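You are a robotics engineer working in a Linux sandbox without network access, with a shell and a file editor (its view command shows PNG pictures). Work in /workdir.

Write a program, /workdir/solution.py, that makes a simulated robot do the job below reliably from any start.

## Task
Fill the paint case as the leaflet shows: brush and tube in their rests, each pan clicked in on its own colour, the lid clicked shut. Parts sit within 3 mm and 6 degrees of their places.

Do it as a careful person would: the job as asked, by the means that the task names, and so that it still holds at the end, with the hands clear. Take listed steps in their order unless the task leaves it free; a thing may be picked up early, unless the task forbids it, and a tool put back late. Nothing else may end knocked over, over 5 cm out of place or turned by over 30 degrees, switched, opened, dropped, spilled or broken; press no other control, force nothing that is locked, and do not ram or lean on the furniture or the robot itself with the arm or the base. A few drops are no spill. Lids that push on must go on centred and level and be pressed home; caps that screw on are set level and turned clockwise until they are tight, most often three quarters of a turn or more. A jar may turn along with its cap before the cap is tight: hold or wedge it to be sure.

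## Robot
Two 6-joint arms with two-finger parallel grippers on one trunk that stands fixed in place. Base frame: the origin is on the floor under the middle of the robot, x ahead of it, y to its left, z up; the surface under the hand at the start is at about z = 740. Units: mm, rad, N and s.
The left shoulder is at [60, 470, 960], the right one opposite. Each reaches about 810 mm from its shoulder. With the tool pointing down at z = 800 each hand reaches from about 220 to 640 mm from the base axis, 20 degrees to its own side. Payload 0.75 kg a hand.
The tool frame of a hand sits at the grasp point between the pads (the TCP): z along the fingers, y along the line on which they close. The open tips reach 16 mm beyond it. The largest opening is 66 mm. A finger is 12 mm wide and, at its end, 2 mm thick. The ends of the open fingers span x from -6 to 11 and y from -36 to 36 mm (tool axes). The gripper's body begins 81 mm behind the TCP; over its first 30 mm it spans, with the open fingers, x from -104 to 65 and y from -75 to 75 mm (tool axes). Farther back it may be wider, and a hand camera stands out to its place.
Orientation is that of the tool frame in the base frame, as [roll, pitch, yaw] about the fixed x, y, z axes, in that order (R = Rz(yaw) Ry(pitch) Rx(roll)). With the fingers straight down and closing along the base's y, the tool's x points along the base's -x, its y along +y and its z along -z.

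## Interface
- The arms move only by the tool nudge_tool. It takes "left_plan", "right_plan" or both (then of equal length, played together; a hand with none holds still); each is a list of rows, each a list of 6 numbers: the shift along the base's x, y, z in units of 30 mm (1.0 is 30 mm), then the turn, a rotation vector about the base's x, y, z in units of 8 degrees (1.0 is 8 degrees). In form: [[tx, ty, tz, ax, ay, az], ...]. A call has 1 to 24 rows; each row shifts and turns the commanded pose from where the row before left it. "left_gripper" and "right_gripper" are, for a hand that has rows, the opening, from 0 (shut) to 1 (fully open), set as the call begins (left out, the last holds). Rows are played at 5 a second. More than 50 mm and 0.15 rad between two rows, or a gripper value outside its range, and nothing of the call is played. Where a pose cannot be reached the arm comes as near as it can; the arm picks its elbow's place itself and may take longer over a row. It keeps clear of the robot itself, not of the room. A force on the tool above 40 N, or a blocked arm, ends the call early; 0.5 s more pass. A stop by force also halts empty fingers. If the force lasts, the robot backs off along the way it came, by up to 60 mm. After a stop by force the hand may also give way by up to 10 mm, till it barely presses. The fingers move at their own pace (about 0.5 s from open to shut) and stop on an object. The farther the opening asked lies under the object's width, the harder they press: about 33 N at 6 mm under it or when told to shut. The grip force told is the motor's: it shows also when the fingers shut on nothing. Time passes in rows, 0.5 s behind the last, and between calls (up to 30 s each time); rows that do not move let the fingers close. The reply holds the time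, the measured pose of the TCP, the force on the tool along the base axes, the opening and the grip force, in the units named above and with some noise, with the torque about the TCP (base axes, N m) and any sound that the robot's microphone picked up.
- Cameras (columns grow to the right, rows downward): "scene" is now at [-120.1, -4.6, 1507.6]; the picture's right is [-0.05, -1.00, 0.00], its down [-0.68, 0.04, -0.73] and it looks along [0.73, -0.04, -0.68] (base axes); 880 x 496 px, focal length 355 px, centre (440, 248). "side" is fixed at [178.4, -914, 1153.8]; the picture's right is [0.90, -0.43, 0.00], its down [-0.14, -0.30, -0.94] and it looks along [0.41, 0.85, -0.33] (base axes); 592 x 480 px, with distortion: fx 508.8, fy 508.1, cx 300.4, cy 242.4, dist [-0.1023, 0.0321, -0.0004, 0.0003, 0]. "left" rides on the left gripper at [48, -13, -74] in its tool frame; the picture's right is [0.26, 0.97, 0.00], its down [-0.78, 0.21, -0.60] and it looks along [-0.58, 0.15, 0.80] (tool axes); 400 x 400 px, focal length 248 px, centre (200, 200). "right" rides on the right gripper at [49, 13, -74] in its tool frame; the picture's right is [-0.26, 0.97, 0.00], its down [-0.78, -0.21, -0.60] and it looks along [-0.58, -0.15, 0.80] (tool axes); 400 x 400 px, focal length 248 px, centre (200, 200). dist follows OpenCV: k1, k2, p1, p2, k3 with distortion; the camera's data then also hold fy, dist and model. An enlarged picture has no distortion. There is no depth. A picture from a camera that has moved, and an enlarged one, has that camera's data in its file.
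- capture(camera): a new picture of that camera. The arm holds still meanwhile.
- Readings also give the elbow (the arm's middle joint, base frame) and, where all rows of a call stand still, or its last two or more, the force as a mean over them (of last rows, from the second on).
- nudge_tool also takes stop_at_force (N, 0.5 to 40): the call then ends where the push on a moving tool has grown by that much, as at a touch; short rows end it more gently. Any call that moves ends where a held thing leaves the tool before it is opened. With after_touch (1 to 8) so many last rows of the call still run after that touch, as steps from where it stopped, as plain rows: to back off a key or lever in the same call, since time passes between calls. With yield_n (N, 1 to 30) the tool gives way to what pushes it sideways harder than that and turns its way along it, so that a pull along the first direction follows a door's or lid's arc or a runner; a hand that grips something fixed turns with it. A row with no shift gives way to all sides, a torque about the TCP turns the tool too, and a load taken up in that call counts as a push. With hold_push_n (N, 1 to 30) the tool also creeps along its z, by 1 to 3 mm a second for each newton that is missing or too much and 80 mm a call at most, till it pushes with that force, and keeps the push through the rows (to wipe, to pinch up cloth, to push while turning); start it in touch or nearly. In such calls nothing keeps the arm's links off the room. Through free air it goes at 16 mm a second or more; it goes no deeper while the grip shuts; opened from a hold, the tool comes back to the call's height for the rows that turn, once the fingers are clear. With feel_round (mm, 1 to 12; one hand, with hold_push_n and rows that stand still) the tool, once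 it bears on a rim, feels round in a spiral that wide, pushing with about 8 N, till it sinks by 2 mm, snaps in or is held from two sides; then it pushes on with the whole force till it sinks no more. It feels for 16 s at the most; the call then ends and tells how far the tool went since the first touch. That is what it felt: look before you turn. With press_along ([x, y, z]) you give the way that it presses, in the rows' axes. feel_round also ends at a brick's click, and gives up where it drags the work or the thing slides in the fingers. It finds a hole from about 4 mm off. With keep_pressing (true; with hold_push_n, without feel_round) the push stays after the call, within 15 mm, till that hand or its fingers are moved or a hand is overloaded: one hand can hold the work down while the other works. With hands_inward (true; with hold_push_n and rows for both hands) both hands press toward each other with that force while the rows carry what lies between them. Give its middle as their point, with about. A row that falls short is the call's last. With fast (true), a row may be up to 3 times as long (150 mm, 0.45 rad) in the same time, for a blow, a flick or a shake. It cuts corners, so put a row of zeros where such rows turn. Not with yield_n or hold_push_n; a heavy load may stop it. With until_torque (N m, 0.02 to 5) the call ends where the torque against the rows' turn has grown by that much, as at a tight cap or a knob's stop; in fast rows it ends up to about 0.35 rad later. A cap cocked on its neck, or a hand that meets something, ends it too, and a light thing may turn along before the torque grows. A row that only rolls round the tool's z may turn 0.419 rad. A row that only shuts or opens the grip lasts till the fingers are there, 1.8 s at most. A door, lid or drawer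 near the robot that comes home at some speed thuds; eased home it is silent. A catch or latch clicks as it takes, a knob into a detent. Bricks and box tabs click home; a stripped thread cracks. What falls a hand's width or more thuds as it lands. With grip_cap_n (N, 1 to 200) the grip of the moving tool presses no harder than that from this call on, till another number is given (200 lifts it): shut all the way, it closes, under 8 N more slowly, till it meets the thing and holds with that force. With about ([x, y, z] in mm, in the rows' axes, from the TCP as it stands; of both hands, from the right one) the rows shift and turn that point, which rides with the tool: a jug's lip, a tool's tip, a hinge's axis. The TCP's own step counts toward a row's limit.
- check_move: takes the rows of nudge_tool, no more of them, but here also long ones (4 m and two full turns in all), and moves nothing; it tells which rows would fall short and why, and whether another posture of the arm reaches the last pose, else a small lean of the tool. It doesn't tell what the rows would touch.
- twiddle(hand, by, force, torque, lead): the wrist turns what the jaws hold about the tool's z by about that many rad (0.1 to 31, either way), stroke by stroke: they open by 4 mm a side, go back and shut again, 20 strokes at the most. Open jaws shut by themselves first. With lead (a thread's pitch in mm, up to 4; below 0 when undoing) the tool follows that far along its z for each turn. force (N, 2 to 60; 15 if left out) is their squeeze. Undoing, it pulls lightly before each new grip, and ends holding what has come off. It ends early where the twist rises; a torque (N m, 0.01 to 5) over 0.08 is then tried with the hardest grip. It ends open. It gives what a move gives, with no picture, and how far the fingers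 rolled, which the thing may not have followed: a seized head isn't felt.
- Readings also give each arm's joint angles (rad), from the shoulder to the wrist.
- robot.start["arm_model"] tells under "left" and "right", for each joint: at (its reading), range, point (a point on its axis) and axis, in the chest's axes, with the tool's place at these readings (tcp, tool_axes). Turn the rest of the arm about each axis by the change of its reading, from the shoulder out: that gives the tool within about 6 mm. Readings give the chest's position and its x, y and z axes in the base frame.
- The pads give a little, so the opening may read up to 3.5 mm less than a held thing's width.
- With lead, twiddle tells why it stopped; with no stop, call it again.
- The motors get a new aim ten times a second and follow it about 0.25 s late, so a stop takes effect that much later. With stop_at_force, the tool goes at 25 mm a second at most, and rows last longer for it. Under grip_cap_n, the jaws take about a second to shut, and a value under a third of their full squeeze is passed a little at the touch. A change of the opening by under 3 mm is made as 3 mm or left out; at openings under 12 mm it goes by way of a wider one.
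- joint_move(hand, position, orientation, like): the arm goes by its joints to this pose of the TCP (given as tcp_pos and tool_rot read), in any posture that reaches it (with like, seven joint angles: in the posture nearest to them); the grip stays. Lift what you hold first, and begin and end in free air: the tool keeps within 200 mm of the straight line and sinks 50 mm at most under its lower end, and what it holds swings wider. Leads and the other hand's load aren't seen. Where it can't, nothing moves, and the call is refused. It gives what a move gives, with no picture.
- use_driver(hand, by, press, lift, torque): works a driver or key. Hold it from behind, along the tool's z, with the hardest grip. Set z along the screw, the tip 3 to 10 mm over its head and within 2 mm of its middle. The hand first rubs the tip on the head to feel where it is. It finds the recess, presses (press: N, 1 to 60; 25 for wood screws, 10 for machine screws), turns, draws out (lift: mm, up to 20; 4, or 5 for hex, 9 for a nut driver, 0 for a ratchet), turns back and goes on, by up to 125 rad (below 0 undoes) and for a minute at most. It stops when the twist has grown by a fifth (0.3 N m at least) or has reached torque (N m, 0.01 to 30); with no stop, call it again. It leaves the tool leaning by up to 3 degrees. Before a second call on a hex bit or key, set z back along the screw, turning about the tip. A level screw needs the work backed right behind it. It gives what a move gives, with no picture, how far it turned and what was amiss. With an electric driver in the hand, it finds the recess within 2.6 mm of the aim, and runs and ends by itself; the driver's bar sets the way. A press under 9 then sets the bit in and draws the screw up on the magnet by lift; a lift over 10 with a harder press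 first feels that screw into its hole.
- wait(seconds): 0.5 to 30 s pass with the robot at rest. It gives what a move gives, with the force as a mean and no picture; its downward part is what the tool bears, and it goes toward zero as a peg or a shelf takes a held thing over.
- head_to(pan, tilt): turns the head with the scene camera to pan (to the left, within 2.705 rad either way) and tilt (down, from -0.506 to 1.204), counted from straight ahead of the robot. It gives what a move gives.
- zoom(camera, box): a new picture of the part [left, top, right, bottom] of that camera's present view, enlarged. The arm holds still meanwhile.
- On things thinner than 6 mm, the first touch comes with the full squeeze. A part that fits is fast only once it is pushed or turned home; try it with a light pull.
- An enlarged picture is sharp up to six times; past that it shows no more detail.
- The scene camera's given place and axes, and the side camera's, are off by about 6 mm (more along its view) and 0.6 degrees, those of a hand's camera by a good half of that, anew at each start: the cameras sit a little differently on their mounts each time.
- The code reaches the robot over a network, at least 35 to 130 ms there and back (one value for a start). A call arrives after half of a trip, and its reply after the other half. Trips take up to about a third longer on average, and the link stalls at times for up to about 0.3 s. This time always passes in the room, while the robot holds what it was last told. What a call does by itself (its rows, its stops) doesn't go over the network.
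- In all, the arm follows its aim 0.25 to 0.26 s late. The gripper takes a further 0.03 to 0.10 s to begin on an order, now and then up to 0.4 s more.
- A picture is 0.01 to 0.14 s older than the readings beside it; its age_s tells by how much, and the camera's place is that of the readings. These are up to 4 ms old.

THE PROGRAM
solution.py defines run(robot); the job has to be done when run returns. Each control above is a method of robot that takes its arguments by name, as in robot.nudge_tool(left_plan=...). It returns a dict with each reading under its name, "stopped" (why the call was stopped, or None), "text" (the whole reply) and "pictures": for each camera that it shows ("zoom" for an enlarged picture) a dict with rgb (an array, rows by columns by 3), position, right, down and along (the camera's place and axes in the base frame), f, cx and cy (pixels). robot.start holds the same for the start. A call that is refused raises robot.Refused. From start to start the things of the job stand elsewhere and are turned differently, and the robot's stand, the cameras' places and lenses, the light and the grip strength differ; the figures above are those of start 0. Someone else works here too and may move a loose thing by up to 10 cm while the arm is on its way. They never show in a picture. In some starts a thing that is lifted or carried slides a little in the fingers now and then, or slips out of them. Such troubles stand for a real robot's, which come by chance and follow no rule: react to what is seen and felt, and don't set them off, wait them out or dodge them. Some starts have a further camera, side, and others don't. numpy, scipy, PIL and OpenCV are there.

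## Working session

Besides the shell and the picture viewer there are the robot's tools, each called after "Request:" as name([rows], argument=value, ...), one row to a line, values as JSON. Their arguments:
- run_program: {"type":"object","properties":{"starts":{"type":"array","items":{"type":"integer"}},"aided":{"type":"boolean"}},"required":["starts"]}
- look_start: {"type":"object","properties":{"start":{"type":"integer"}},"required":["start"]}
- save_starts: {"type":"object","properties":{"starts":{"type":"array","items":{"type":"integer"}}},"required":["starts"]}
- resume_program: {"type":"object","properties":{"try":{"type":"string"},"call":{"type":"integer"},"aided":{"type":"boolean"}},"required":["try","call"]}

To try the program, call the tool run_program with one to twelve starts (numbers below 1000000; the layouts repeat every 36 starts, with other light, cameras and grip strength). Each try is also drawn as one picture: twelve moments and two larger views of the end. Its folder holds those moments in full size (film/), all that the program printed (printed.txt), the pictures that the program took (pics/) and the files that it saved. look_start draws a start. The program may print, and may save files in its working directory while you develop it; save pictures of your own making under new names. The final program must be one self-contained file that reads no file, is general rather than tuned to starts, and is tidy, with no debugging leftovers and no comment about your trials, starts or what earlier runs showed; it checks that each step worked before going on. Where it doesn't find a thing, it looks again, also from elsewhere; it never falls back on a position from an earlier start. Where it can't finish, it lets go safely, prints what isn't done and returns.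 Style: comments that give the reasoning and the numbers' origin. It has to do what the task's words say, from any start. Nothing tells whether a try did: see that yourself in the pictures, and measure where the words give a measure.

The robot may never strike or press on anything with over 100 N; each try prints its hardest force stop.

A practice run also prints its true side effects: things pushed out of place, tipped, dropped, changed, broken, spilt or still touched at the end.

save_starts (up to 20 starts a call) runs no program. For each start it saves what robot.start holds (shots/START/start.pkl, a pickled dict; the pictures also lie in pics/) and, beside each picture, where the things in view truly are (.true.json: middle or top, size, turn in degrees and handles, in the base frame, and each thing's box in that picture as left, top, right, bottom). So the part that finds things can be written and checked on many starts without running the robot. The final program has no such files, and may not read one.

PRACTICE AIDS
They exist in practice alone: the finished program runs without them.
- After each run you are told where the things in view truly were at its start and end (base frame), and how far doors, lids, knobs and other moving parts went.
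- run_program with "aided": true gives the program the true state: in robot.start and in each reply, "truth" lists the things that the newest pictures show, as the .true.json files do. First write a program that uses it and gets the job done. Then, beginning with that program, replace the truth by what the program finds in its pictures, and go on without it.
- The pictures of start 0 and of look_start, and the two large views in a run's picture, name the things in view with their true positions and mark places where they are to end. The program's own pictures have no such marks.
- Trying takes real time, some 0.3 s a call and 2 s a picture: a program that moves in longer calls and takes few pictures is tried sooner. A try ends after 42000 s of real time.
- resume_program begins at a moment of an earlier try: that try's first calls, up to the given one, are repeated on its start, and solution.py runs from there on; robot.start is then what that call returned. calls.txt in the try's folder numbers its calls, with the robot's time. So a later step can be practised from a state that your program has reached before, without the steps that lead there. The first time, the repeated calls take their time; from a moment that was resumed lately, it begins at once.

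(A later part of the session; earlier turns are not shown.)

```bash
cd /workdir; cat > summ.py <<'E'
import json,glob,pickle
for s in range(36):
    th={}
    for f in glob.glob(f'shots/{s}/pics/*.true.json'):
        for t in json.load(open(f))['things']: th[t['name']]=t
    d=pickle.load(open(f'shots/{s}/start.pkl','rb'))
    print('---',s,len(th),'L',d['left_tcp_pos'],'R',d['right_tcp_pos'],d['chest position'],d['head pan, tilt'],list(d['pictures']))
    for n,t in th.items():
        if 'pan' not in n: print('   ',n,t['centre'],t['size'],t['yaw'],t['foot_top_z'])
    print('    ',' '.join(f"{n.split()[0]}({t['centre'][0]:.0f},{t['centre'][1]:.0f})" for n,t in th.items() if 'pan' in n), set(tuple(t['size']) for n,t in th.items() if 'pan' in n))
E
python3 summ.py
```

```text
--- 0 16 L [321.7, 144.4, 1024.6] R [275.5, -85.3, 1074.8] [0.2, -0.0, 960.1] [-0.052, 0.754] ['scene', 'right', 'left', 'side']
    paint case [540.0, -77.0, 747.0] [256.0, 134.0, 15.0] -50.0 [740.0, 755.0]
    short brush [699.0, 314.0, 754.0] [152.0, 10.0, 10.0] -89.0 [749.0, 759.0]
    paint tube [649.0, 213.0, 751.0] [66.0, 14.0, 14.0] -12.0 [744.0, 758.0]
    case lid [578.0, -422.0, 762.0] [256.0, 134.0, 37.0] -1.0 [744.0, 781.0]
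     teal(498,340) red(500,265) black(501,190) yellow(563,341) purple(557,246) white(576,180) green(628,342) pink(630,267) blue(481,-283) brown(547,-313) orange(601,-293) grey(672,-303) {(30.0, 30.0, 14.0)}
--- 1 16 L [442.2, 344.0, 971.3] R [283.7, -47.6, 1049.0] [0.1, 0.1, 959.9] [0.215, 0.848] ['scene', 'right', 'left', 'side']
    paint case [529.0, 86.0, 747.0] [256.0, 134.0, 15.0] -14.0 [740.0, 755.0]
    short brush [700.0, 396.0, 754.0] [152.0, 10.0, 10.0] -90.0 [749.0, 759.0]
    paint tube [640.0, 373.0, 751.0] [66.0, 14.0, 14.0] -174.0 [744.0, 758.0]
    case lid [604.0, -281.0, 762.0] [256.0, 134.0, 37.0] 3.0 [744.0, 781.0]
     teal(500,425) red(511,298) black(565,356) yellow(565,425) purple(574,300) white(623,266) green(630,425) pink(562,244) blue(509,-175) brown(585,-182) orange(629,-142) grey(695,-138) {(30.0, 30.0, 14.0)}
--- 2 16 L [271.4, 97.3, 1076.5] R [321.3, -146.7, 1002.0] [0.2, 0.3, 960.0] [0.073, 0.674] ['scene', 'right', 'left', 'side']
    paint case [491.0, -130.0, 747.0] [256.0, 134.0, 15.0] 36.0 [740.0, 755.0]
    short brush [631.0, 207.0, 754.0] [152.0, 10.0, 10.0] -92.0 [749.0, 759.0]
    paint tube [573.0, 84.0, 751.0] [66.0, 14.0, 14.0] -67.0 [744.0, 758.0]
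    case lid [550.0, -486.0, 762.0] [256.0, 134.0, 37.0] 5.0 [744.0, 781.0]
     teal(433,244) red(485,194) black(426,94) yellow(498,242) purple(482,143) white(491,92) green(563,239) pink(586,176) blue(440,-358) brown(497,-375) orange(571,-346) grey(644,-326) {(30.0, 30.0, 14.0)}
--- 3 16 L [328.2, 130.5, 1005.0] R [318.2, -153.1, 1035.0] [0.1, 0.1, 959.9] [-0.244, 0.723] ['scene', 'right', 'left', 'side']
    paint case [476.0, -97.0, 747.0] [256.0, 134.0, 15.0] 157.0 [740.0, 755.0]
    short brush [628.0, 238.0, 754.0] [152.0, 10.0, 10.0] -99.0 [749.0, 759.0]
    paint tube [556.0, 201.0, 751.0] [66.0, 14.0, 14.0] -180.0 [744.0, 758.0]
    case lid [559.0, -469.0, 762.0] [256.0, 134.0, 37.0] 1.0 [744.0, 781.0]
     teal(435,298) red(424,237) black(410,181) yellow(499,288) purple(488,214) white(476,140) green(564,278) pink(551,104) blue(459,-333) brown(540,-366) orange(558,-318) grey(645,-363) {(30.0, 30.0, 14.0)}
--- 4 16 L [449.8, 275.1, 988.0] R [391.7, -140.5, 950.3] [-0.1, -0.0, 960.0] [0.176, 0.998] ['scene', 'right', 'left', 'side']
    paint case [473.0, -44.0, 747.0] [256.0, 134.0, 15.0] -179.0 [740.0, 755.0]
    short brush [643.0, 299.0, 754.0] [152.0, 10.0, 10.0] -89.0 [749.0, 759.0]
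    paint tube [516.0, 127.0, 751.0] [66.0, 14.0, 14.0] 0.0 [744.0, 758.0]
    case lid [541.0, -405.0, 762.0] [256.0, 134.0, 37.0] -1.0 [744.0, 781.0]
     teal(443,324) red(445,249) black(446,174) yellow(508,325) purple(510,250) white(532,191) green(573,327) pink(585,188) blue(446,-266) brown(512,-267) orange(566,-288) grey(644,-271) {(30.0, 30.0, 14.0)}
--- 5 16 L [372.0, 188.5, 1010.0] R [336.4, -102.3, 984.2] [0.0, 0.1, 960.1] [-0.049, 0.888] ['scene', 'right', 'left', 'side']
    paint case [511.0, -14.0, 747.0] [256.0, 134.0, 15.0] -84.0 [740.0, 755.0]
    short brush [650.0, 346.0, 754.0] [152.0, 10.0, 10.0] -90.0 [749.0, 759.0]
    paint tube [650.0, 215.0, 754.0] [66.0, 14.0, 14.0] -90.0 [747.0, 761.0]
    case lid [545.0, -365.0, 762.0] [256.0, 134.0, 37.0] 0.0 [744.0, 781.0]
     teal(450,375) red(490,271) black(450,225) yellow(515,375) purple(549,322) white(552,263) green(580,375) pink(566,210) blue(446,-228) brown(512,-228) orange(578,-228) grey(635,-261) {(30.0, 30.0, 14.0)}
--- 6 16 L [335.5, 109.5, 1019.9] R [429.3, -228.7, 970.8] [0.1, -0.1, 960.0] [0.063, 0.761] ['scene', 'right', 'left', 'side']
    paint case [568.0, -115.0, 747.0] [256.0, 134.0, 15.0] -83.0 [740.0, 755.0]
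    short brush [639.0, 251.0, 754.0] [152.0, 10.0, 10.0] -91.0 [749.0, 759.0]
    paint tube [637.0, 120.0, 754.0] [66.0, 14.0, 14.0] -91.0 [747.0, 761.0]
    case lid [545.0, -465.0, 762.0] [256.0, 134.0, 37.0] 0.0 [744.0, 781.0]
     teal(439,282) red(598,191) black(422,149) yellow(504,282) purple(455,205) white(502,132) green(569,281) pink(589,123) blue(446,-328) brown(498,-355) orange(578,-328) grey(644,-328) {(30.0, 30.0, 14.0)}
--- 7 16 L [375.2, 314.1, 1046.2] R [287.3, -18.3, 949.4] [0.0, 0.1, 960.0] [0.297, 0.998] ['scene', 'right', 'left', 'side']
    paint case [475.0, 60.0, 747.0] [256.0, 134.0, 15.0] -173.0 [740.0, 755.0]
    short brush [638.0, 401.0, 754.0] [152.0, 10.0, 10.0] -87.0 [749.0, 759.0]
    paint tube [454.0, 254.0, 751.0] [66.0, 14.0, 14.0] 46.0 [744.0, 758.0]
    case lid [532.0, -302.0, 762.0] [256.0, 134.0, 37.0] -6.0 [744.0, 781.0]
     teal(437,421) red(471,376) black(570,272) yellow(502,424) purple(523,359) white(516,298) green(567,427) pink(600,341) blue(447,-156) brown(513,-162) orange(567,-199) grey(644,-175) {(30.0, 30.0, 14.0)}
--- 8 16 L [348.3, 230.9, 1066.3] R [346.7, -62.0, 1014.3] [-0.1, 0.0, 959.7] [0.005, 0.761] ['scene', 'right', 'left', 'side']
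    paint case [545.0, 34.0, 747.0] [256.0, 134.0, 15.0] -24.0 [740.0, 755.0]
    short brush [640.0, 391.0, 754.0] [152.0, 10.0, 10.0] -96.0 [749.0, 759.0]
    paint tube [604.0, 228.0, 751.0] [66.0, 14.0, 14.0] -8.0 [744.0, 758.0]
    case lid [542.0, -304.0, 762.0] [256.0, 134.0, 37.0] -2.0 [744.0, 781.0]
     teal(444,443) red(552,275) black(427,294) yellow(509,435) purple(440,351) white(492,286) green(573,428) pink(565,353) blue(449,-163) brown(521,-153) orange(581,-169) grey(647,-172) {(30.0, 30.0, 14.0)}
--- 9 16 L [330.8, 122.1, 996.4] R [329.0, -127.1, 1047.1] [-0.0, 0.0, 960.0] [0.031, 0.817] ['scene', 'right', 'left', 'side']
    paint case [545.0, -63.0, 747.0] [256.0, 134.0, 15.0] -45.0 [740.0, 755.0]
    short brush [630.0, 297.0, 754.0] [152.0, 10.0, 10.0] -88.0 [749.0, 759.0]
    paint tube [468.0, 126.0, 751.0] [66.0, 14.0, 14.0] 8.0 [744.0, 758.0]
    case lid [536.0, -421.0, 762.0] [256.0, 134.0, 37.0] -2.0 [744.0, 781.0]
     teal(429,320) red(432,245) black(434,170) yellow(494,322) purple(485,218) white(548,250) green(559,324) pink(549,172) blue(441,-281) brown(490,-282) orange(558,-289) grey(648,-315) {(30.0, 30.0, 14.0)}
--- 10 16 L [377.5, 178.3, 987.6] R [282.9, -55.6, 950.5] [0.0, 0.1, 959.9] [-0.143, 0.714] ['scene', 'right', 'left', 'side']
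    paint case [548.0, -31.0, 747.0] [256.0, 134.0, 15.0] -165.0 [740.0, 755.0]
    short brush [650.0, 346.0, 754.0] [152.0, 10.0, 10.0] -90.0 [749.0, 759.0]
    paint tube [650.0, 215.0, 754.0] [66.0, 14.0, 14.0] -90.0 [747.0, 761.0]
    case lid [545.0, -365.0, 762.0] [256.0, 134.0, 37.0] 0.0 [744.0, 781.0]
     teal(450,375) red(456,317) black(450,225) yellow(515,375) purple(519,316) white(609,325) green(580,375) pink(579,241) blue(446,-228) brown(501,-224) orange(578,-228) grey(644,-228) {(30.0, 30.0, 14.0)}
--- 11 16 L [304.0, 179.7, 1066.6] R [387.7, -151.9, 979.7] [0.2, -0.0, 959.9] [0.176, 0.935] ['scene', 'right', 'left', 'side']
    paint case [543.0, -24.0, 747.0] [256.0, 134.0, 15.0] -5.0 [740.0, 755.0]
    short brush [647.0, 285.0, 754.0] [152.0, 10.0, 10.0] -94.0 [749.0, 759.0]
    paint tube [565.0, 143.0, 751.0] [66.0, 14.0, 14.0] 73.0 [744.0, 758.0]
    case lid [526.0, -410.0, 762.0] [256.0, 134.0, 37.0] 0.0 [744.0, 781.0]
     teal(450,327) red(445,252) black(440,177) yellow(514,323) purple(566,213) white(505,173) green(579,319) pink(564,266) blue(427,-273) brown(493,-273) orange(545,-299) grey(612,-299) {(30.0, 30.0, 14.0)}
--- 12 16 L [377.9, 175.9, 998.2] R [333.9, -112.9, 1015.2] [0.1, 0.0, 960.0] [0.019, 0.695] ['scene', 'right', 'left', 'side']
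    paint case [519.0, -116.0, 747.0] [256.0, 134.0, 15.0] 6.0 [740.0, 755.0]
    short brush [650.0, 296.0, 754.0] [152.0, 10.0, 10.0] -90.0 [749.0, 759.0]
    paint tube [582.0, 179.0, 751.0] [66.0, 14.0, 14.0] 7.0 [744.0, 758.0]
    case lid [559.0, -413.0, 762.0] [256.0, 134.0, 37.0] 2.0 [744.0, 781.0]
     teal(450,325) red(447,238) black(450,175) yellow(515,325) purple(515,278) white(515,175) green(580,325) pink(580,250) blue(455,-279) brown(537,-313) orange(586,-275) grey(652,-272) {(30.0, 30.0, 14.0)}
--- 13 16 L [418.8, 370.0, 984.1] R [343.5, -75.4, 1010.6] [0.1, 0.0, 959.9] [-0.11, 0.97] ['scene', 'right', 'left', 'side']
    paint case [597.0, 47.0, 747.0] [256.0, 134.0, 15.0] 28.0 [740.0, 755.0]
    short brush [693.0, 398.0, 754.0] [152.0, 10.0, 10.0] -94.0 [749.0, 759.0]
    paint tube [683.0, 267.0, 754.0] [66.0, 14.0, 14.0] -94.0 [747.0, 761.0]
    case lid [593.0, -292.0, 762.0] [256.0, 134.0, 37.0] -174.0 [744.0, 781.0]
     teal(495,441) red(490,366) black(484,291) yellow(560,436) purple(581,340) white(549,287) green(625,432) pink(620,254) blue(496,-178) brown(562,-178) orange(628,-178) grey(694,-178) {(30.0, 30.0, 14.0)}
--- 14 16 L [359.3, 212.1, 1006.8] R [328.3, -127.6, 1026.1] [-0.1, -0.0, 960.0] [-0.106, 0.819] ['scene', 'right', 'left', 'side']
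    paint case [570.0, -67.0, 747.0] [256.0, 134.0, 15.0] -72.0 [740.0, 755.0]
    short brush [637.0, 286.0, 754.0] [152.0, 10.0, 10.0] -96.0 [749.0, 759.0]
    paint tube [563.0, 246.0, 751.0] [66.0, 14.0, 14.0] 173.0 [744.0, 758.0]
    case lid [545.0, -415.0, 762.0] [256.0, 134.0, 37.0] 0.0 [744.0, 781.0]
     teal(441,335) red(433,260) black(426,186) yellow(505,328) purple(498,254) white(490,179) green(570,322) pink(553,149) blue(446,-278) brown(512,-278) orange(580,-310) grey(644,-278) {(30.0, 30.0, 14.0)}
--- 15 16 L [381.5, 240.6, 977.3] R [330.8, -122.8, 1010.0] [-0.0, 0.0, 960.0] [-0.187, 0.984] ['scene', 'right', 'left', 'side']
    paint case [490.0, -27.0, 747.0] [256.0, 134.0, 15.0] -167.0 [740.0, 755.0]
    short brush [638.0, 311.0, 754.0] [152.0, 10.0, 10.0] -97.0 [749.0, 759.0]
    paint tube [621.0, 181.0, 754.0] [66.0, 14.0, 14.0] -97.0 [747.0, 761.0]
    case lid [545.0, -415.0, 762.0] [256.0, 134.0, 37.0] 0.0 [744.0, 781.0]
     teal(443,366) red(518,229) black(436,195) yellow(508,357) purple(498,283) white(573,218) green(572,349) pink(563,275) blue(446,-278) brown(512,-278) orange(562,-274) grey(644,-278) {(30.0, 30.0, 14.0)}
--- 16 16 L [442.5, 369.3, 1025.1] R [340.5, -89.7, 1006.0] [-0.1, -0.0, 960.2] [-0.148, 0.721] ['scene', 'right', 'left', 'side']
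    paint case [523.0, 4.0, 747.0] [256.0, 134.0, 15.0] 10.0 [740.0, 755.0]
    short brush [650.0, 396.0, 754.0] [152.0, 10.0, 10.0] -90.0 [749.0, 759.0]
    paint tube [632.0, 223.0, 751.0] [66.0, 14.0, 14.0] -1.0 [744.0, 758.0]
    case lid [545.0, -303.0, 762.0] [256.0, 134.0, 37.0] 0.0 [744.0, 781.0]
     teal(450,425) red(453,333) black(464,280) yellow(515,425) purple(520,317) white(518,246) green(580,425) pink(519,368) blue(445,-166) brown(511,-166) orange(592,-184) grey(643,-165) {(30.0, 30.0, 14.0)}
--- 17 16 L [312.2, 165.9, 1053.4] R [330.0, -121.5, 1003.0] [0.0, -0.1, 960.2] [0.157, 0.981] ['scene', 'right', 'left', 'side']
    paint case [546.0, -8.0, 747.0] [256.0, 134.0, 15.0] 103.0 [740.0, 755.0]
    short brush [650.0, 346.0, 754.0] [152.0, 10.0, 10.0] -90.0 [749.0, 759.0]
    paint tube [595.0, 235.0, 751.0] [66.0, 14.0, 14.0] -67.0 [744.0, 758.0]
    case lid [545.0, -365.0, 762.0] [256.0, 134.0, 37.0] 0.0 [744.0, 781.0]
     teal(450,375) red(521,321) black(445,206) yellow(515,375) purple(500,271) white(547,212) green(580,375) pink(458,328) blue(446,-228) brown(512,-228) orange(565,-240) grey(644,-228) {(30.0, 30.0, 14.0)}
--- 18 16 L [373.6, 185.4, 972.9] R [381.6, -167.4, 977.6] [0.1, -0.1, 960.0] [-0.037, 1.018] ['scene', 'right', 'left', 'side']
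    paint case [575.0, -50.0, 747.0] [256.0, 134.0, 15.0] -82.0 [740.0, 755.0]
    short brush [640.0, 291.0, 754.0] [152.0, 10.0, 10.0] -91.0 [749.0, 759.0]
    paint tube [637.0, 160.0, 754.0] [66.0, 14.0, 14.0] -91.0 [747.0, 761.0]
    case lid [548.0, -406.0, 762.0] [256.0, 134.0, 37.0] 1.0 [744.0, 781.0]
     teal(441,324) red(426,221) black(448,154) yellow(506,323) purple(520,253) white(556,182) green(571,322) pink(569,247) blue(447,-271) brown(501,-263) orange(571,-292) grey(645,-268) {(30.0, 30.0, 14.0)}
--- 19 16 L [363.5, 205.0, 995.1] R [337.6, -101.7, 1011.0] [-0.0, -0.1, 960.2] [-0.042, 0.869] ['scene', 'right', 'left', 'side']
    paint case [514.0, -36.0, 747.0] [256.0, 134.0, 15.0] -92.0 [740.0, 755.0]
    short brush [630.0, 301.0, 754.0] [152.0, 10.0, 10.0] -93.0 [749.0, 759.0]
    paint tube [566.0, 149.0, 751.0] [66.0, 14.0, 14.0] -18.0 [744.0, 758.0]
    case lid [549.0, -394.0, 762.0] [256.0, 134.0, 37.0] -1.0 [744.0, 781.0]
     teal(432,339) red(415,162) black(569,204) yellow(496,336) purple(463,286) white(443,215) green(561,333) pink(558,258) blue(452,-255) brown(510,-283) orange(584,-258) grey(650,-259) {(30.0, 30.0, 14.0)}
--- 20 16 L [272.9, 95.8, 1075.5] R [330.1, -124.7, 998.9] [-0.0, 0.0, 960.0] [-0.25, 0.885] ['scene', 'right', 'left', 'side']
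    paint case [547.0, -85.0, 747.0] [256.0, 134.0, 15.0] 28.0 [740.0, 755.0]
    short brush [641.0, 250.0, 754.0] [152.0, 10.0, 10.0] -89.0 [749.0, 759.0]
    paint tube [568.0, 102.0, 751.0] [66.0, 14.0, 14.0] 112.0 [744.0, 758.0]
    case lid [545.0, -465.0, 762.0] [256.0, 134.0, 37.0] 0.0 [744.0, 781.0]
     teal(441,274) red(477,180) black(444,124) yellow(506,276) purple(516,229) white(531,165) green(571,277) pink(585,216) blue(446,-328) brown(512,-328) orange(588,-369) grey(644,-328) {(30.0, 30.0, 14.0)}
--- 21 16 L [370.0, 193.1, 1008.3] R [345.4, -68.1, 986.4] [0.0, 0.1, 960.0] [-0.302, 1.012] ['scene', 'right', 'left', 'side']
    paint case [511.0, -16.0, 747.0] [256.0, 134.0, 15.0] -54.0 [740.0, 755.0]
    short brush [650.0, 346.0, 754.0] [152.0, 10.0, 10.0] -90.0 [749.0, 759.0]
    paint tube [650.0, 215.0, 754.0] [66.0, 14.0, 14.0] -90.0 [747.0, 761.0]
    case lid [545.0, -365.0, 762.0] [256.0, 134.0, 37.0] 0.0 [744.0, 781.0]
     teal(450,375) red(449,235) black(509,280) yellow(515,375) purple(596,251) white(541,223) green(580,375) pink(580,300) blue(446,-228) brown(516,-253) orange(578,-228) grey(644,-228) {(30.0, 30.0, 14.0)}
--- 22 16 L [371.2, 191.0, 1016.7] R [315.7, -157.8, 1039.7] [-0.1, -0.2, 960.1] [-0.264, 0.757] ['scene', 'right', 'left', 'side']
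    paint case [485.0, -87.0, 747.0] [256.0, 134.0, 15.0] -77.0 [740.0, 755.0]
    short brush [639.0, 257.0, 754.0] [152.0, 10.0, 10.0] -92.0 [749.0, 759.0]
    paint tube [634.0, 126.0, 754.0] [66.0, 14.0, 14.0] -92.0 [747.0, 761.0]
    case lid [523.0, -434.0, 762.0] [256.0, 134.0, 37.0] -1.0 [744.0, 781.0]
     teal(441,294) red(435,246) black(435,144) yellow(506,291) purple(537,239) white(523,114) green(571,289) pink(584,135) blue(425,-296) brown(491,-297) orange(557,-297) grey(610,-284) {(30.0, 30.0, 14.0)}
--- 23 16 L [328.4, 130.6, 1030.3] R [264.0, -117.0, 1070.3] [-0.1, 0.1, 960.0] [-0.229, 0.74] ['scene', 'right', 'left', 'side']
    paint case [552.0, -91.0, 747.0] [256.0, 134.0, 15.0] 162.0 [740.0, 755.0]
    short brush [650.0, 296.0, 754.0] [152.0, 10.0, 10.0] -90.0 [749.0, 759.0]
    paint tube [650.0, 165.0, 754.0] [66.0, 14.0, 14.0] -90.0 [747.0, 761.0]
    case lid [531.0, -427.0, 762.0] [256.0, 134.0, 37.0] -7.0 [744.0, 781.0]
     teal(450,325) red(450,250) black(555,243) yellow(515,325) purple(598,184) white(440,193) green(580,325) pink(610,248) blue(448,-279) brown(513,-287) orange(557,-328) grey(637,-313) {(30.0, 30.0, 14.0)}
--- 24 16 L [371.2, 190.0, 1023.2] R [342.1, -83.1, 988.2] [0.1, -0.1, 960.0] [-0.281, 1.028] ['scene', 'right', 'left', 'side']
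    paint case [540.0, -2.0, 747.0] [256.0, 134.0, 15.0] 84.0 [740.0, 755.0]
    short brush [625.0, 363.0, 754.0] [152.0, 10.0, 10.0] -90.0 [749.0, 759.0]
    paint tube [625.0, 232.0, 754.0] [66.0, 14.0, 14.0] -90.0 [747.0, 761.0]
    case lid [531.0, -367.0, 762.0] [256.0, 134.0, 37.0] 1.0 [744.0, 781.0]
     teal(425,392) red(543,255) black(432,276) yellow(490,392) purple(490,317) white(490,242) green(555,392) pink(546,341) blue(430,-232) brown(496,-231) orange(562,-230) grey(626,-242) {(30.0, 30.0, 14.0)}
--- 25 16 L [366.3, 199.2, 1028.5] R [277.5, -78.2, 1036.2] [0.1, 0.0, 960.1] [-0.014, 0.681] ['scene', 'right', 'left', 'side']
    paint case [553.0, -58.0, 747.0] [256.0, 134.0, 15.0] 27.0 [740.0, 755.0]
    short brush [630.0, 296.0, 754.0] [152.0, 10.0, 10.0] -95.0 [749.0, 759.0]
    paint tube [618.0, 165.0, 754.0] [66.0, 14.0, 14.0] -95.0 [747.0, 761.0]
    case lid [549.0, -392.0, 762.0] [256.0, 134.0, 37.0] 1.0 [744.0, 781.0]
     teal(433,342) red(548,200) black(420,193) yellow(498,337) purple(469,281) white(519,276) green(562,331) pink(589,279) blue(447,-257) brown(513,-275) orange(579,-254) grey(645,-253) {(30.0, 30.0, 14.0)}
--- 26 16 L [331.7, 121.3, 1047.0] R [273.1, -92.6, 1068.6] [0.1, -0.0, 959.9] [-0.302, 0.791] ['scene', 'right', 'left', 'side']
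    paint case [485.0, -61.0, 747.0] [256.0, 134.0, 15.0] -1.0 [740.0, 755.0]
    short brush [650.0, 296.0, 754.0] [152.0, 10.0, 10.0] -90.0 [749.0, 759.0]
    paint tube [577.0, 189.0, 751.0] [66.0, 14.0, 14.0] 143.0 [744.0, 758.0]
    case lid [545.0, -415.0, 762.0] [256.0, 134.0, 37.0] 0.0 [744.0, 781.0]
     teal(450,325) red(450,250) black(448,195) yellow(515,325) purple(515,250) white(515,175) green(580,325) pink(580,250) blue(446,-278) brown(512,-278) orange(565,-275) grey(644,-278) {(30.0, 30.0, 14.0)}
--- 27 16 L [310.3, 170.0, 1076.9] R [332.3, -116.6, 979.8] [0.0, 0.1, 959.9] [-0.176, 0.841] ['scene', 'right', 'left', 'side']
    paint case [554.0, -56.0, 747.0] [256.0, 134.0, 15.0] -21.0 [740.0, 755.0]
    short brush [650.0, 296.0, 754.0] [152.0, 10.0, 10.0] -90.0 [749.0, 759.0]
    paint tube [527.0, 219.0, 751.0] [66.0, 14.0, 14.0] 135.0 [744.0, 758.0]
    case lid [523.0, -414.0, 762.0] [256.0, 134.0, 37.0] -4.0 [744.0, 781.0]
     teal(450,325) red(455,267) black(450,175) yellow(515,325) purple(522,150) white(598,244) green(580,325) pink(573,149) blue(434,-270) brown(500,-275) orange(556,-290) grey(617,-273) {(30.0, 30.0, 14.0)}
--- 28 16 L [319.9, 150.5, 1040.3] R [344.5, -74.0, 1022.5] [0.0, 0.3, 960.0] [-0.112, 0.667] ['scene', 'right', 'left', 'side']
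    paint case [568.0, -40.0, 747.0] [256.0, 134.0, 15.0] 25.0 [740.0, 755.0]
    short brush [700.0, 346.0, 754.0] [152.0, 10.0, 10.0] -90.0 [749.0, 759.0]
    paint tube [700.0, 215.0, 754.0] [66.0, 14.0, 14.0] -90.0 [747.0, 761.0]
    case lid [595.0, -365.0, 762.0] [256.0, 134.0, 37.0] 0.0 [744.0, 781.0]
     teal(500,375) red(500,300) black(531,221) yellow(565,375) purple(653,207) white(598,221) green(630,375) pink(648,263) blue(496,-228) brown(562,-228) orange(628,-228) grey(681,-263) {(30.0, 30.0, 14.0)}
--- 29 16 L [351.5, 300.2, 1056.2] R [286.0, -39.4, 1054.5] [0.0, 0.0, 960.0] [0.262, 1.044] ['scene', 'right', 'left', 'side']
    paint case [510.0, 45.0, 747.0] [256.0, 134.0, 15.0] 149.0 [740.0, 755.0]
    short brush [637.0, 397.0, 754.0] [152.0, 10.0, 10.0] -87.0 [749.0, 759.0]
    paint tube [644.0, 266.0, 754.0] [66.0, 14.0, 14.0] -87.0 [747.0, 761.0]
    case lid [543.0, -321.0, 762.0] [256.0, 134.0, 37.0] -1.0 [744.0, 781.0]
     teal(436,416) red(507,247) black(439,345) yellow(501,419) purple(431,260) white(574,265) green(565,422) pink(571,326) blue(447,-181) brown(520,-214) orange(580,-203) grey(657,-207) {(30.0, 30.0, 14.0)}
--- 30 16 L [371.4, 189.3, 1011.4] R [339.3, -95.9, 994.3] [0.1, -0.0, 959.9] [0.044, 0.955] ['scene', 'right', 'left', 'side']
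    paint case [552.0, -23.0, 747.0] [256.0, 134.0, 15.0] -21.0 [740.0, 755.0]
    short brush [645.0, 348.0, 754.0] [152.0, 10.0, 10.0] -88.0 [749.0, 759.0]
    paint tube [600.0, 177.0, 751.0] [66.0, 14.0, 14.0] -172.0 [744.0, 758.0]
    case lid [545.0, -365.0, 762.0] [256.0, 134.0, 37.0] 0.0 [744.0, 781.0]
     teal(444,371) red(472,317) black(449,221) yellow(509,373) purple(524,282) white(514,223) green(574,375) pink(582,273) blue(446,-228) brown(512,-228) orange(560,-247) grey(644,-228) {(30.0, 30.0, 14.0)}
--- 31 16 L [271.4, 98.7, 1056.0] R [313.9, -161.9, 1053.5] [-0.1, -0.0, 960.0] [-0.323, 0.752] ['scene', 'right', 'left', 'side']
    paint case [513.0, -60.0, 747.0] [256.0, 134.0, 15.0] 0.0 [740.0, 755.0]
    short brush [650.0, 246.0, 754.0] [152.0, 10.0, 10.0] -90.0 [749.0, 759.0]
    paint tube [432.0, 107.0, 751.0] [66.0, 14.0, 14.0] 62.0 [744.0, 758.0]
    case lid [523.0, -453.0, 762.0] [256.0, 134.0, 37.0] -13.0 [744.0, 781.0]
     teal(450,275) red(450,200) black(601,112) yellow(515,275) purple(507,189) white(515,138) green(580,275) pink(569,177) blue(449,-289) brown(514,-302) orange(583,-304) grey(643,-329) {(30.0, 30.0, 14.0)}
--- 32 16 L [467.3, 373.5, 987.0] R [281.5, -62.0, 1065.3] [-0.1, -0.0, 960.1] [0.103, 0.843] ['scene', 'right', 'left', 'side']
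    paint case [487.0, 53.0, 747.0] [256.0, 134.0, 15.0] 112.0 [740.0, 755.0]
    short brush [650.0, 396.0, 754.0] [152.0, 10.0, 10.0] -90.0 [749.0, 759.0]
    paint tube [522.0, 276.0, 751.0] [66.0, 14.0, 14.0] -128.0 [744.0, 758.0]
    case lid [545.0, -315.0, 762.0] [256.0, 134.0, 37.0] 0.0 [744.0, 781.0]
     teal(450,425) red(450,350) black(438,284) yellow(515,425) purple(515,350) white(581,259) green(580,425) pink(580,350) blue(446,-178) brown(512,-178) orange(578,-178) grey(644,-178) {(30.0, 30.0, 14.0)}
--- 33 16 L [337.6, 704.6, 1066.7] R [360.9, -209.2, 1002.9] [0.2, -0.1, 960.0] [-0.288, 0.949] ['scene', 'right', 'left', 'side']
    paint case [549.0, -119.0, 747.0] [256.0, 134.0, 15.0] -145.0 [740.0, 755.0]
    short brush [700.0, 246.0, 754.0] [152.0, 10.0, 10.0] -90.0 [749.0, 759.0]
    paint tube [701.0, 147.0, 751.0] [66.0, 14.0, 14.0] 4.0 [744.0, 758.0]
    case lid [576.0, -456.0, 762.0] [256.0, 134.0, 37.0] 4.0 [744.0, 781.0]
     teal(500,275) red(488,224) black(486,109) yellow(565,275) purple(572,180) white(595,97) green(630,275) pink(628,228) blue(469,-325) brown(535,-321) orange(601,-317) grey(671,-346) {(30.0, 30.0, 14.0)}
--- 34 16 L [339.2, 243.8, 1072.5] R [287.5, -20.9, 1016.2] [0.0, -0.1, 959.9] [-0.234, 1.054] ['scene', 'right', 'left', 'side']
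    paint case [543.0, 26.0, 747.0] [256.0, 134.0, 15.0] -176.0 [740.0, 755.0]
    short brush [633.0, 400.0, 754.0] [152.0, 10.0, 10.0] -88.0 [749.0, 759.0]
    paint tube [637.0, 269.0, 754.0] [66.0, 14.0, 14.0] -88.0 [747.0, 761.0]
    case lid [535.0, -299.0, 762.0] [256.0, 134.0, 37.0] 5.0 [744.0, 781.0]
     teal(432,423) red(435,348) black(425,282) yellow(497,425) purple(579,295) white(492,248) green(562,427) pink(545,379) blue(425,-170) brown(491,-165) orange(556,-160) grey(623,-193) {(30.0, 30.0, 14.0)}
--- 35 16 L [313.6, 161.7, 1037.4] R [278.8, -75.1, 1063.2] [-0.0, 0.3, 959.8] [-0.157, 0.913] ['scene', 'right', 'left', 'side']
    paint case [534.0, -49.0, 747.0] [256.0, 134.0, 15.0] 65.0 [740.0, 755.0]
    short brush [644.0, 306.0, 754.0] [152.0, 10.0, 10.0] -92.0 [749.0, 759.0]
    paint tube [524.0, 291.0, 751.0] [66.0, 14.0, 14.0] -174.0 [744.0, 758.0]
    case lid [550.0, -402.0, 762.0] [256.0, 134.0, 37.0] 1.0 [744.0, 781.0]
     teal(446,344) red(438,245) black(501,172) yellow(510,341) purple(594,245) white(497,235) green(575,338) pink(553,198) blue(457,-254) brown(510,-283) orange(580,-264) grey(646,-263) {(30.0, 30.0, 14.0)}
```

```bash
cd /workdir; python3 -c "
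import cv2,numpy as np
for k in range(3):
    ims=[cv2.imread(f'shots/{s}/pics/000_scene.png')[90:400,180:700] for s in range(12*k,12*k+12)]
    cv2.imwrite(f'pics/m{k}.png',np.vstack([np.hstack(ims[i*3:i*3+3]) for i in range(4)]))
"
```

```text
(no output)
```

View /workdir/pics/m0.png

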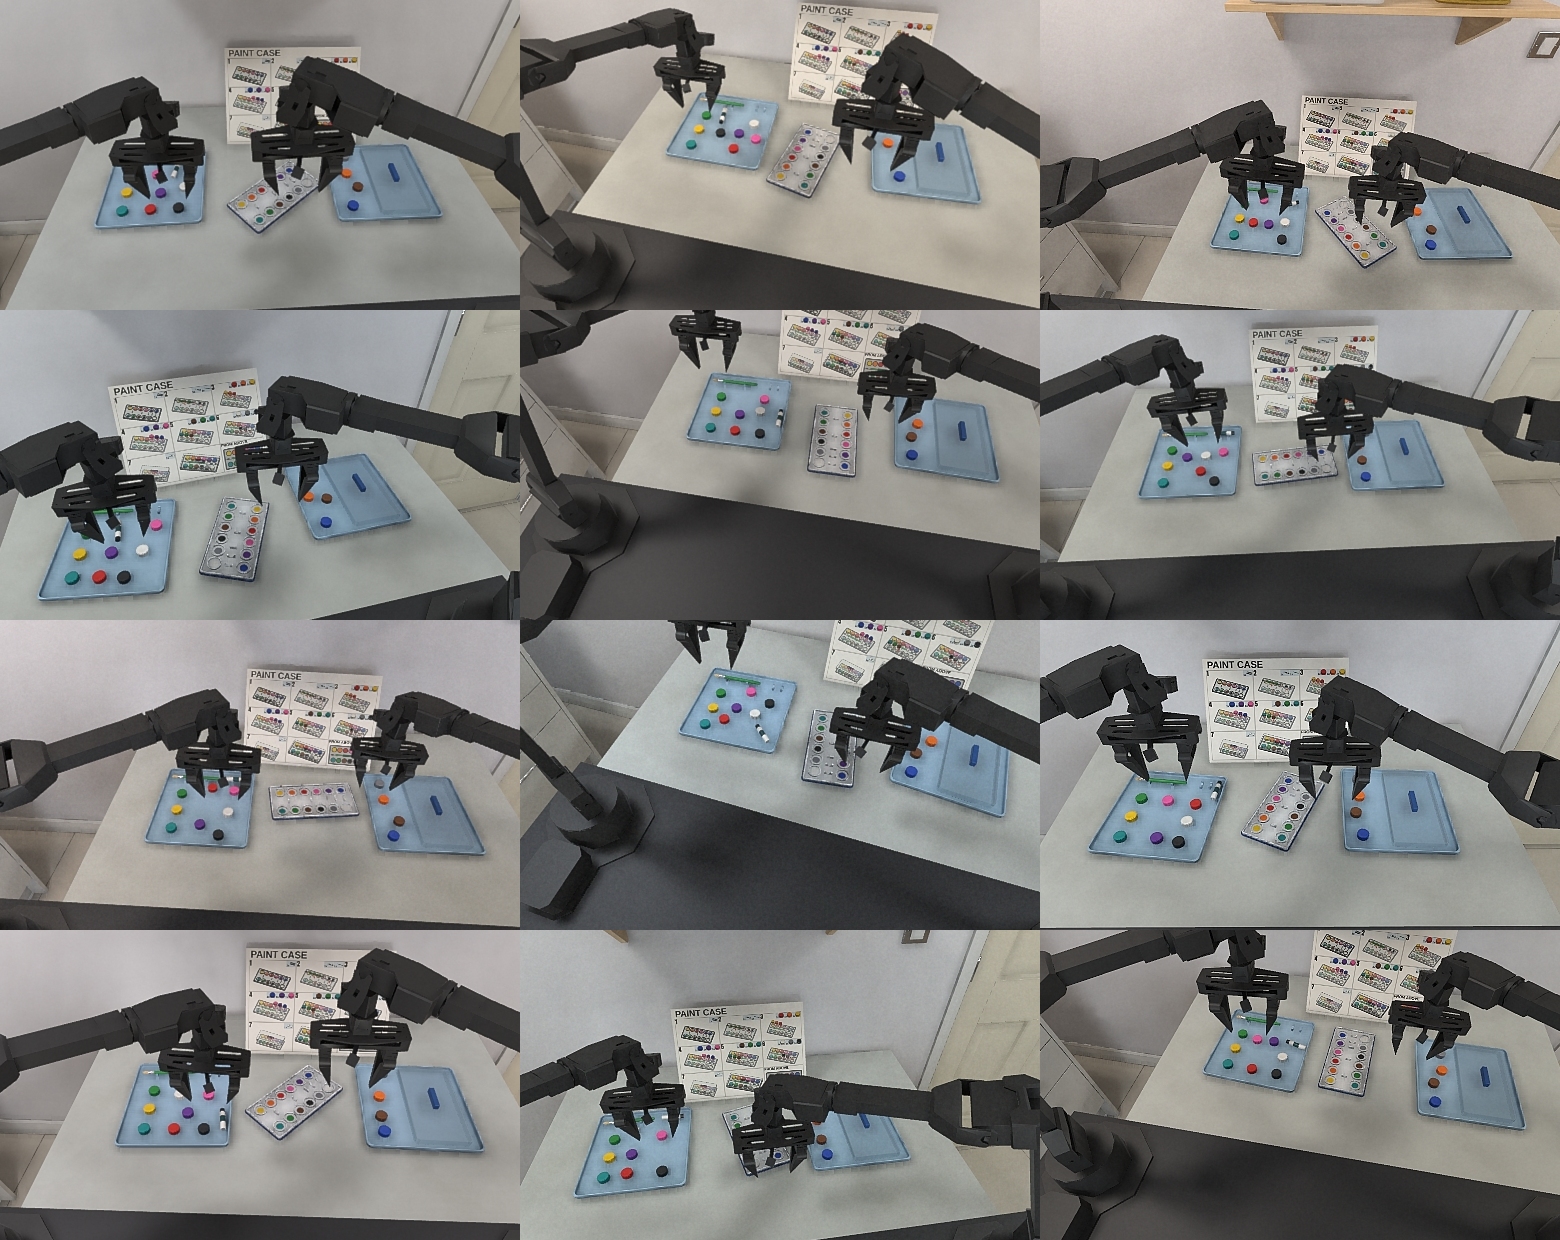

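View /workdir/pics/m1.png

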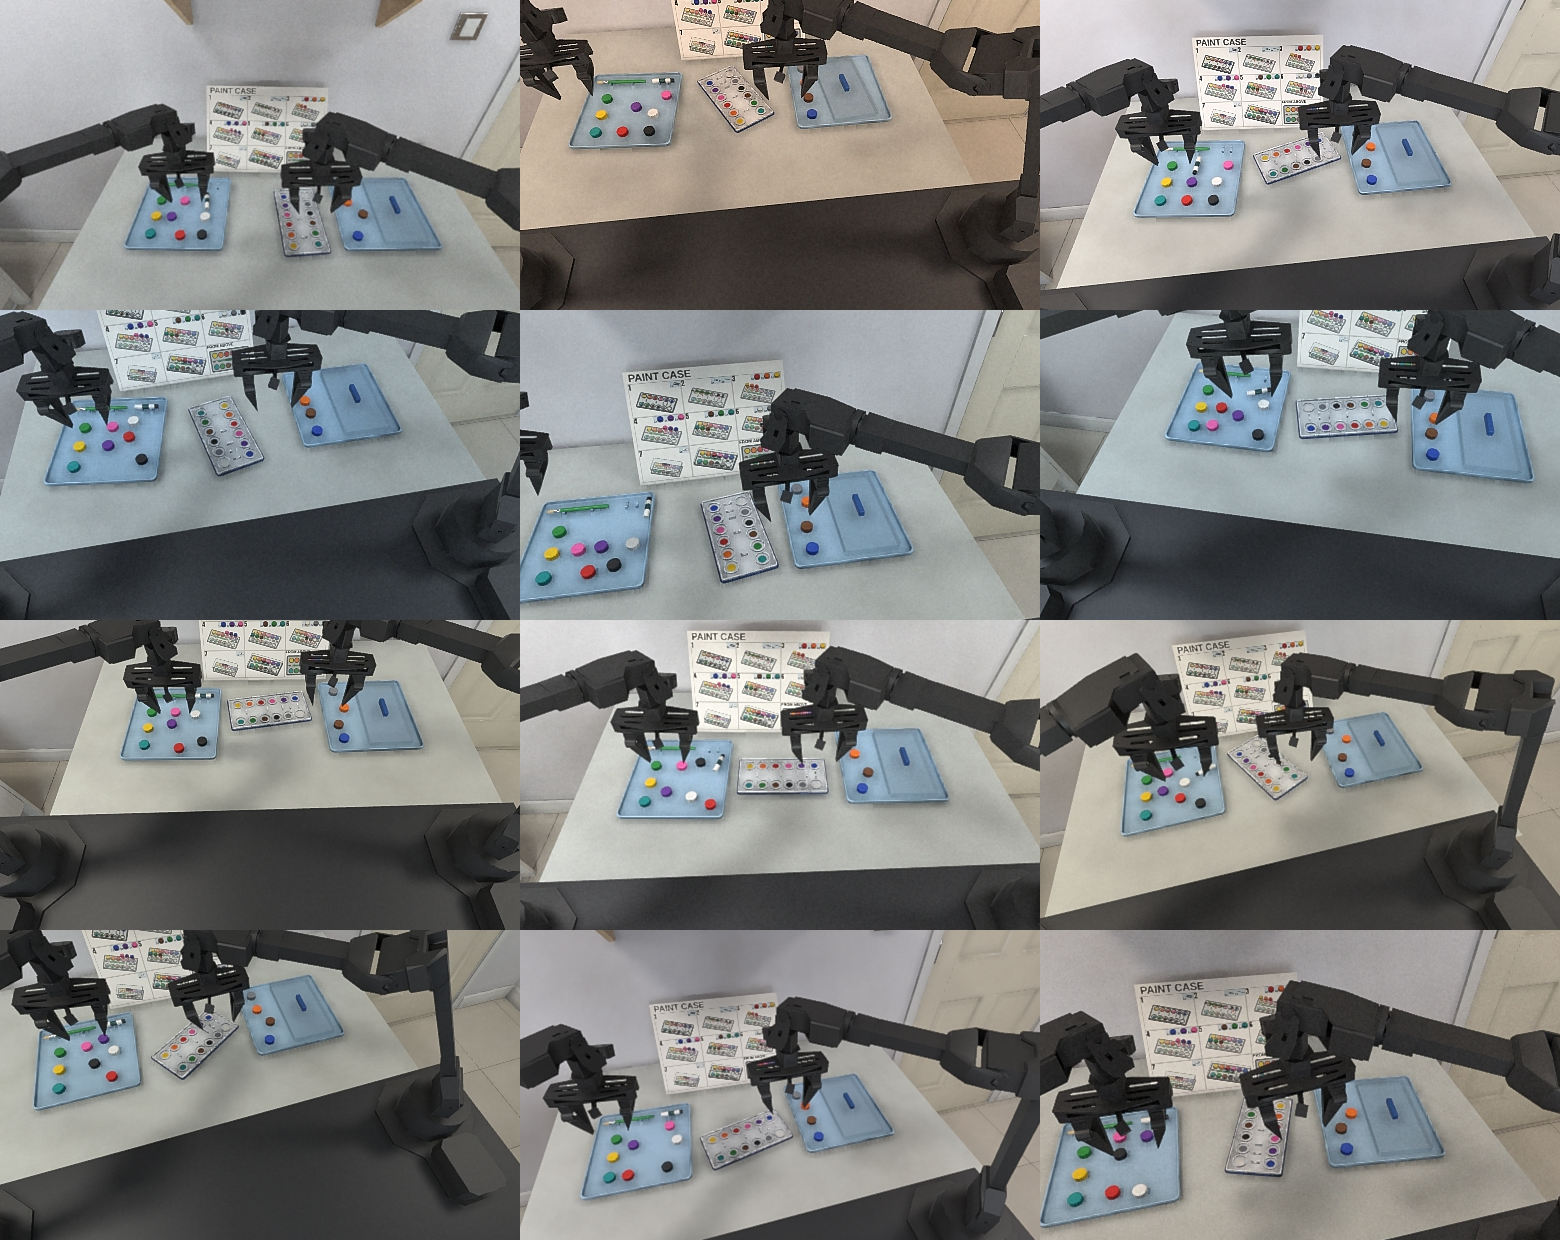

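```bash
cd /workdir; cat > solution.py <<'E'
import numpy as np
def run(robot):
    s=robot.start
    def rows(d,n): return [[d[0]/30/n,d[1]/30/n,d[2]/30/n,0,0,0]]*n
    l=np.array([250,450,1020])-s['left_tcp_pos']; r=np.array([250,-450,1020])-s['right_tcp_pos']
    o=robot.nudge_tool(left_plan=rows(l,12),right_plan=rows(r,12))
    print(o['text']); print(o.keys(), o['pictures'].keys())
    o=robot.head_to(pan=0,tilt=0.8); print(o['text'], o['pictures'].keys())
    o=robot.capture(camera='scene'); print(o['text'])
    p=o['pictures']['scene']
    def px(P):
        d=np.array(P)-p['position']; z=d@p['along']
        return p['cx']+p['f']*(d@p['right'])/z, p['cy']+p['f']*(d@p['down'])/z
    for P,h in (((760,-70,860),45),((540,-77,750),40),((560,270,750),45),((560,-370,750),45)):
        u,v=px(P)
        o=robot.zoom(camera='scene',box=[int(u-h*1.77),int(v-h),int(u+h*1.77),int(v+h)])
        z=o['pictures']['zoom']; print({k:(v if k!='rgb' else v.shape) for k,v in z.items()}); print(o['text'])
    u,v=px((760,-70,860))
    o=robot.zoom(camera='scene',box=[int(u-75),int(v-75),int(u+75),int(v+75)])
    z=o['pictures']['zoom']; print({k:(v if k!='rgb' else v.shape) for k,v in z.items()})
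    o=robot.zoom(camera='side',box=[330,130,550,320])
    o=robot.zoom(camera='side',box=[200,230,360,330])
    o=robot.zoom(camera='side',box=[260,290,530,450])
E
```

```text
(no output)
```

Request:
run_program(starts=[0], aided=true)

```text
start 0: the program ran to its end; ended at 5 s after 11 calls; force stops 0; side effects: none; picture: runs/003_start0/film.png
truly, at the start (base frame, mm): paint case middle [540.0, -77.0, 747.0], turned -50.0 degrees; short brush middle [699.0, 314.0, 754.0], turned -89.0 degrees; paint tube middle [649.0, 213.0, 751.0], turned -12.0 degrees; teal paint pan middle [498.0, 340.0, 751.0], turned 91.0 degrees; red paint pan middle [500.0, 265.0, 751.0], turned 91.0 degrees; black paint pan middle [501.0, 190.0, 751.0], turned 91.0 degrees; yellow paint pan middle [563.0, 341.0, 751.0], turned 91.0 degrees; purple paint pan middle [557.0, 246.0, 751.0], turned -151.0 degrees; white paint pan middle [576.0, 180.0, 751.0], turned -102.0 degrees; green paint pan middle [628.0, 342.0, 751.0], turned 91.0 degrees; pink paint pan middle [630.0, 267.0, 751.0], turned 91.0 degrees; blue paint pan middle [481.0, -283.0, 751.0], turned 89.0 degrees; brown paint pan middle [547.0, -313.0, 751.0], turned -108.0 degrees; orange paint pan middle [601.0, -293.0, 751.0], turned 56.0 degrees; grey paint pan middle [672.0, -303.0, 751.0], turned 175.0 degrees; case lid middle [578.0, -422.0, 762.0], turned -1.0 degrees
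truly, at the end (base frame, mm): paint case middle [540.0, -77.0, 747.0], turned -50.0 degrees; short brush middle [699.0, 314.0, 754.0], turned -89.0 degrees; paint tube middle [649.0, 213.0, 751.0], turned -12.0 degrees; teal paint pan middle [498.0, 340.0, 751.0], turned 91.0 degrees; red paint pan middle [500.0, 265.0, 751.0], turned 91.0 degrees; black paint pan middle [501.0, 190.0, 751.0], turned 91.0 degrees; yellow paint pan middle [563.0, 341.0, 751.0], turned 91.0 degrees; purple paint pan middle [557.0, 246.0, 751.0], turned -151.0 degrees; white paint pan middle [576.0, 180.0, 751.0], turned -102.0 degrees; green paint pan middle [628.0, 342.0, 751.0], turned 91.0 degrees; pink paint pan middle [630.0, 267.0, 751.0], turned 91.0 degrees; blue paint pan middle [481.0, -283.0, 751.0], turned 89.0 degrees; brown paint pan middle [547.0, -313.0, 751.0], turned -108.0 degrees; orange paint pan middle [601.0, -293.0, 751.0], turned 56.0 degrees; grey paint pan middle [672.0, -303.0, 751.0], turned 175.0 degrees; case lid middle [578.0, -422.0, 762.0], turned -1.0 degrees
 angles', 'right_elbow', "left joints allow a turn about the tool's z of", "right joints allow a turn about the tool's z of", 'chest position', 'chest axes', 'head pan, tilt', 'truth', 'pictures']) dict_keys([])
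time_s: 4.1
left_tcp_pos: [251.3, 448.3, 1025.1]
left_tool_rot: [-3.14, -0.011, 3.138]
left_ft_force: [2.9, 0.3, 0.5]
left_wrist_torque: [-0.02, -0.13, 0.03]
left_width: 66.1
left_grip_force: 0.1
left_joint angles: [0.11, -0.545, 0.0, 2.19, 0.003, 1.508, 0.105]
left_elbow: [-44.0, 481.0, 1248.0]
right_tcp_pos: [249.9, -449.4, 1025.4]
right_tool_rot: [3.138, -0.014, -3.137]
right_ft_force: [2.9, 0.6, 0.8]
right_wrist_torque: [0.03, 0.08, 0.01]
right_width: 66.1
right_grip_force: 0.0
right_joint angles: [0.103, -0.548, 0.0, 2.194, 0.005, 1.51, 0.098]
right_elbow: [-44.9, -481.0, 1247.1]
chest position: [0.2, -0.0, 960.1]
chest axes: [[1.0, 0.0, 0.0], [0.0, 1.0, 0.0], [0.0, 0.0, 1.0]]
head pan, tilt: [-0.002, 0.798] dict_keys([])
taken
{'position': array([-1.2210e+02, -2.0000e-01,  1.5038e+03]), 'right': array([-0.0017, -1.    ,  0.    ]), 'down': array([-0.7159,  0.0012, -0.6982]), 'along': array([ 0.6982, -0.0012, -0.7159]), 'f': 1953.6, 'cx': 319.0, 'cy': 583.5, 'age_s': 0.024, 'rgb': (496, 880, 3)}
5.50 times; it has an f, cx and cy of its own
{'position': array([-1.2210e+02, -2.0000e-01,  1.5038e+03]), 'right': array([-0.0017, -1.    ,  0.    ]), 'down': array([-0.7159,  0.0012, -0.6982]), 'along': array([ 0.6982, -0.0012, -0.7159]), 'f': 2202.2, 'cx': 275.7, 'cy': 136.4, 'age_s': 0.037, 'rgb': (496, 880, 3)}
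6.20 times; it has an f, cx and cy of its own
{'position': array([-1.2210e+02, -2.0000e-01,  1.5038e+03]), 'right': array([-0.0017, -1.    ,  0.    ]), 'down': array([-0.7159,  0.0012, -0.6982]), 'along': array([ 0.6982, -0.0012, -0.7159]), 'f': 1957.5, 'cx': 966.3, 'cy': 176.4, 'age_s': 0.031, 'rgb': (496, 880, 3)}
5.51 times; it has an f, cx and cy of its own
{'position': array([-1.2210e+02, -2.0000e-01,  1.5038e+03]), 'right': array([-0.0017, -1.    ,  0.    ]), 'down': array([-0.7159,  0.0012, -0.6982]), 'along': array([ 0.6982, -0.0012, -0.7159]), 'f': 1957.5, 'cx': -268.2, 'cy': 176.4, 'age_s': 0.044, 'rgb': (496, 880, 3)}
5.51 times; it has an f, cx and cy of its own
{'position': array([-1.2210e+02, -2.0000e-01,  1.5038e+03]), 'right': array([-0.0017, -1.    ,  0.    ]), 'down': array([-0.7159,  0.0012, -0.6982]), 'along': array([ 0.6982, -0.0012, -0.7159]), 'f': 1174.5, 'cx': 367.3, 'cy': 449.7, 'age_s': 0.037, 'rgb': (496, 880, 3)}
```

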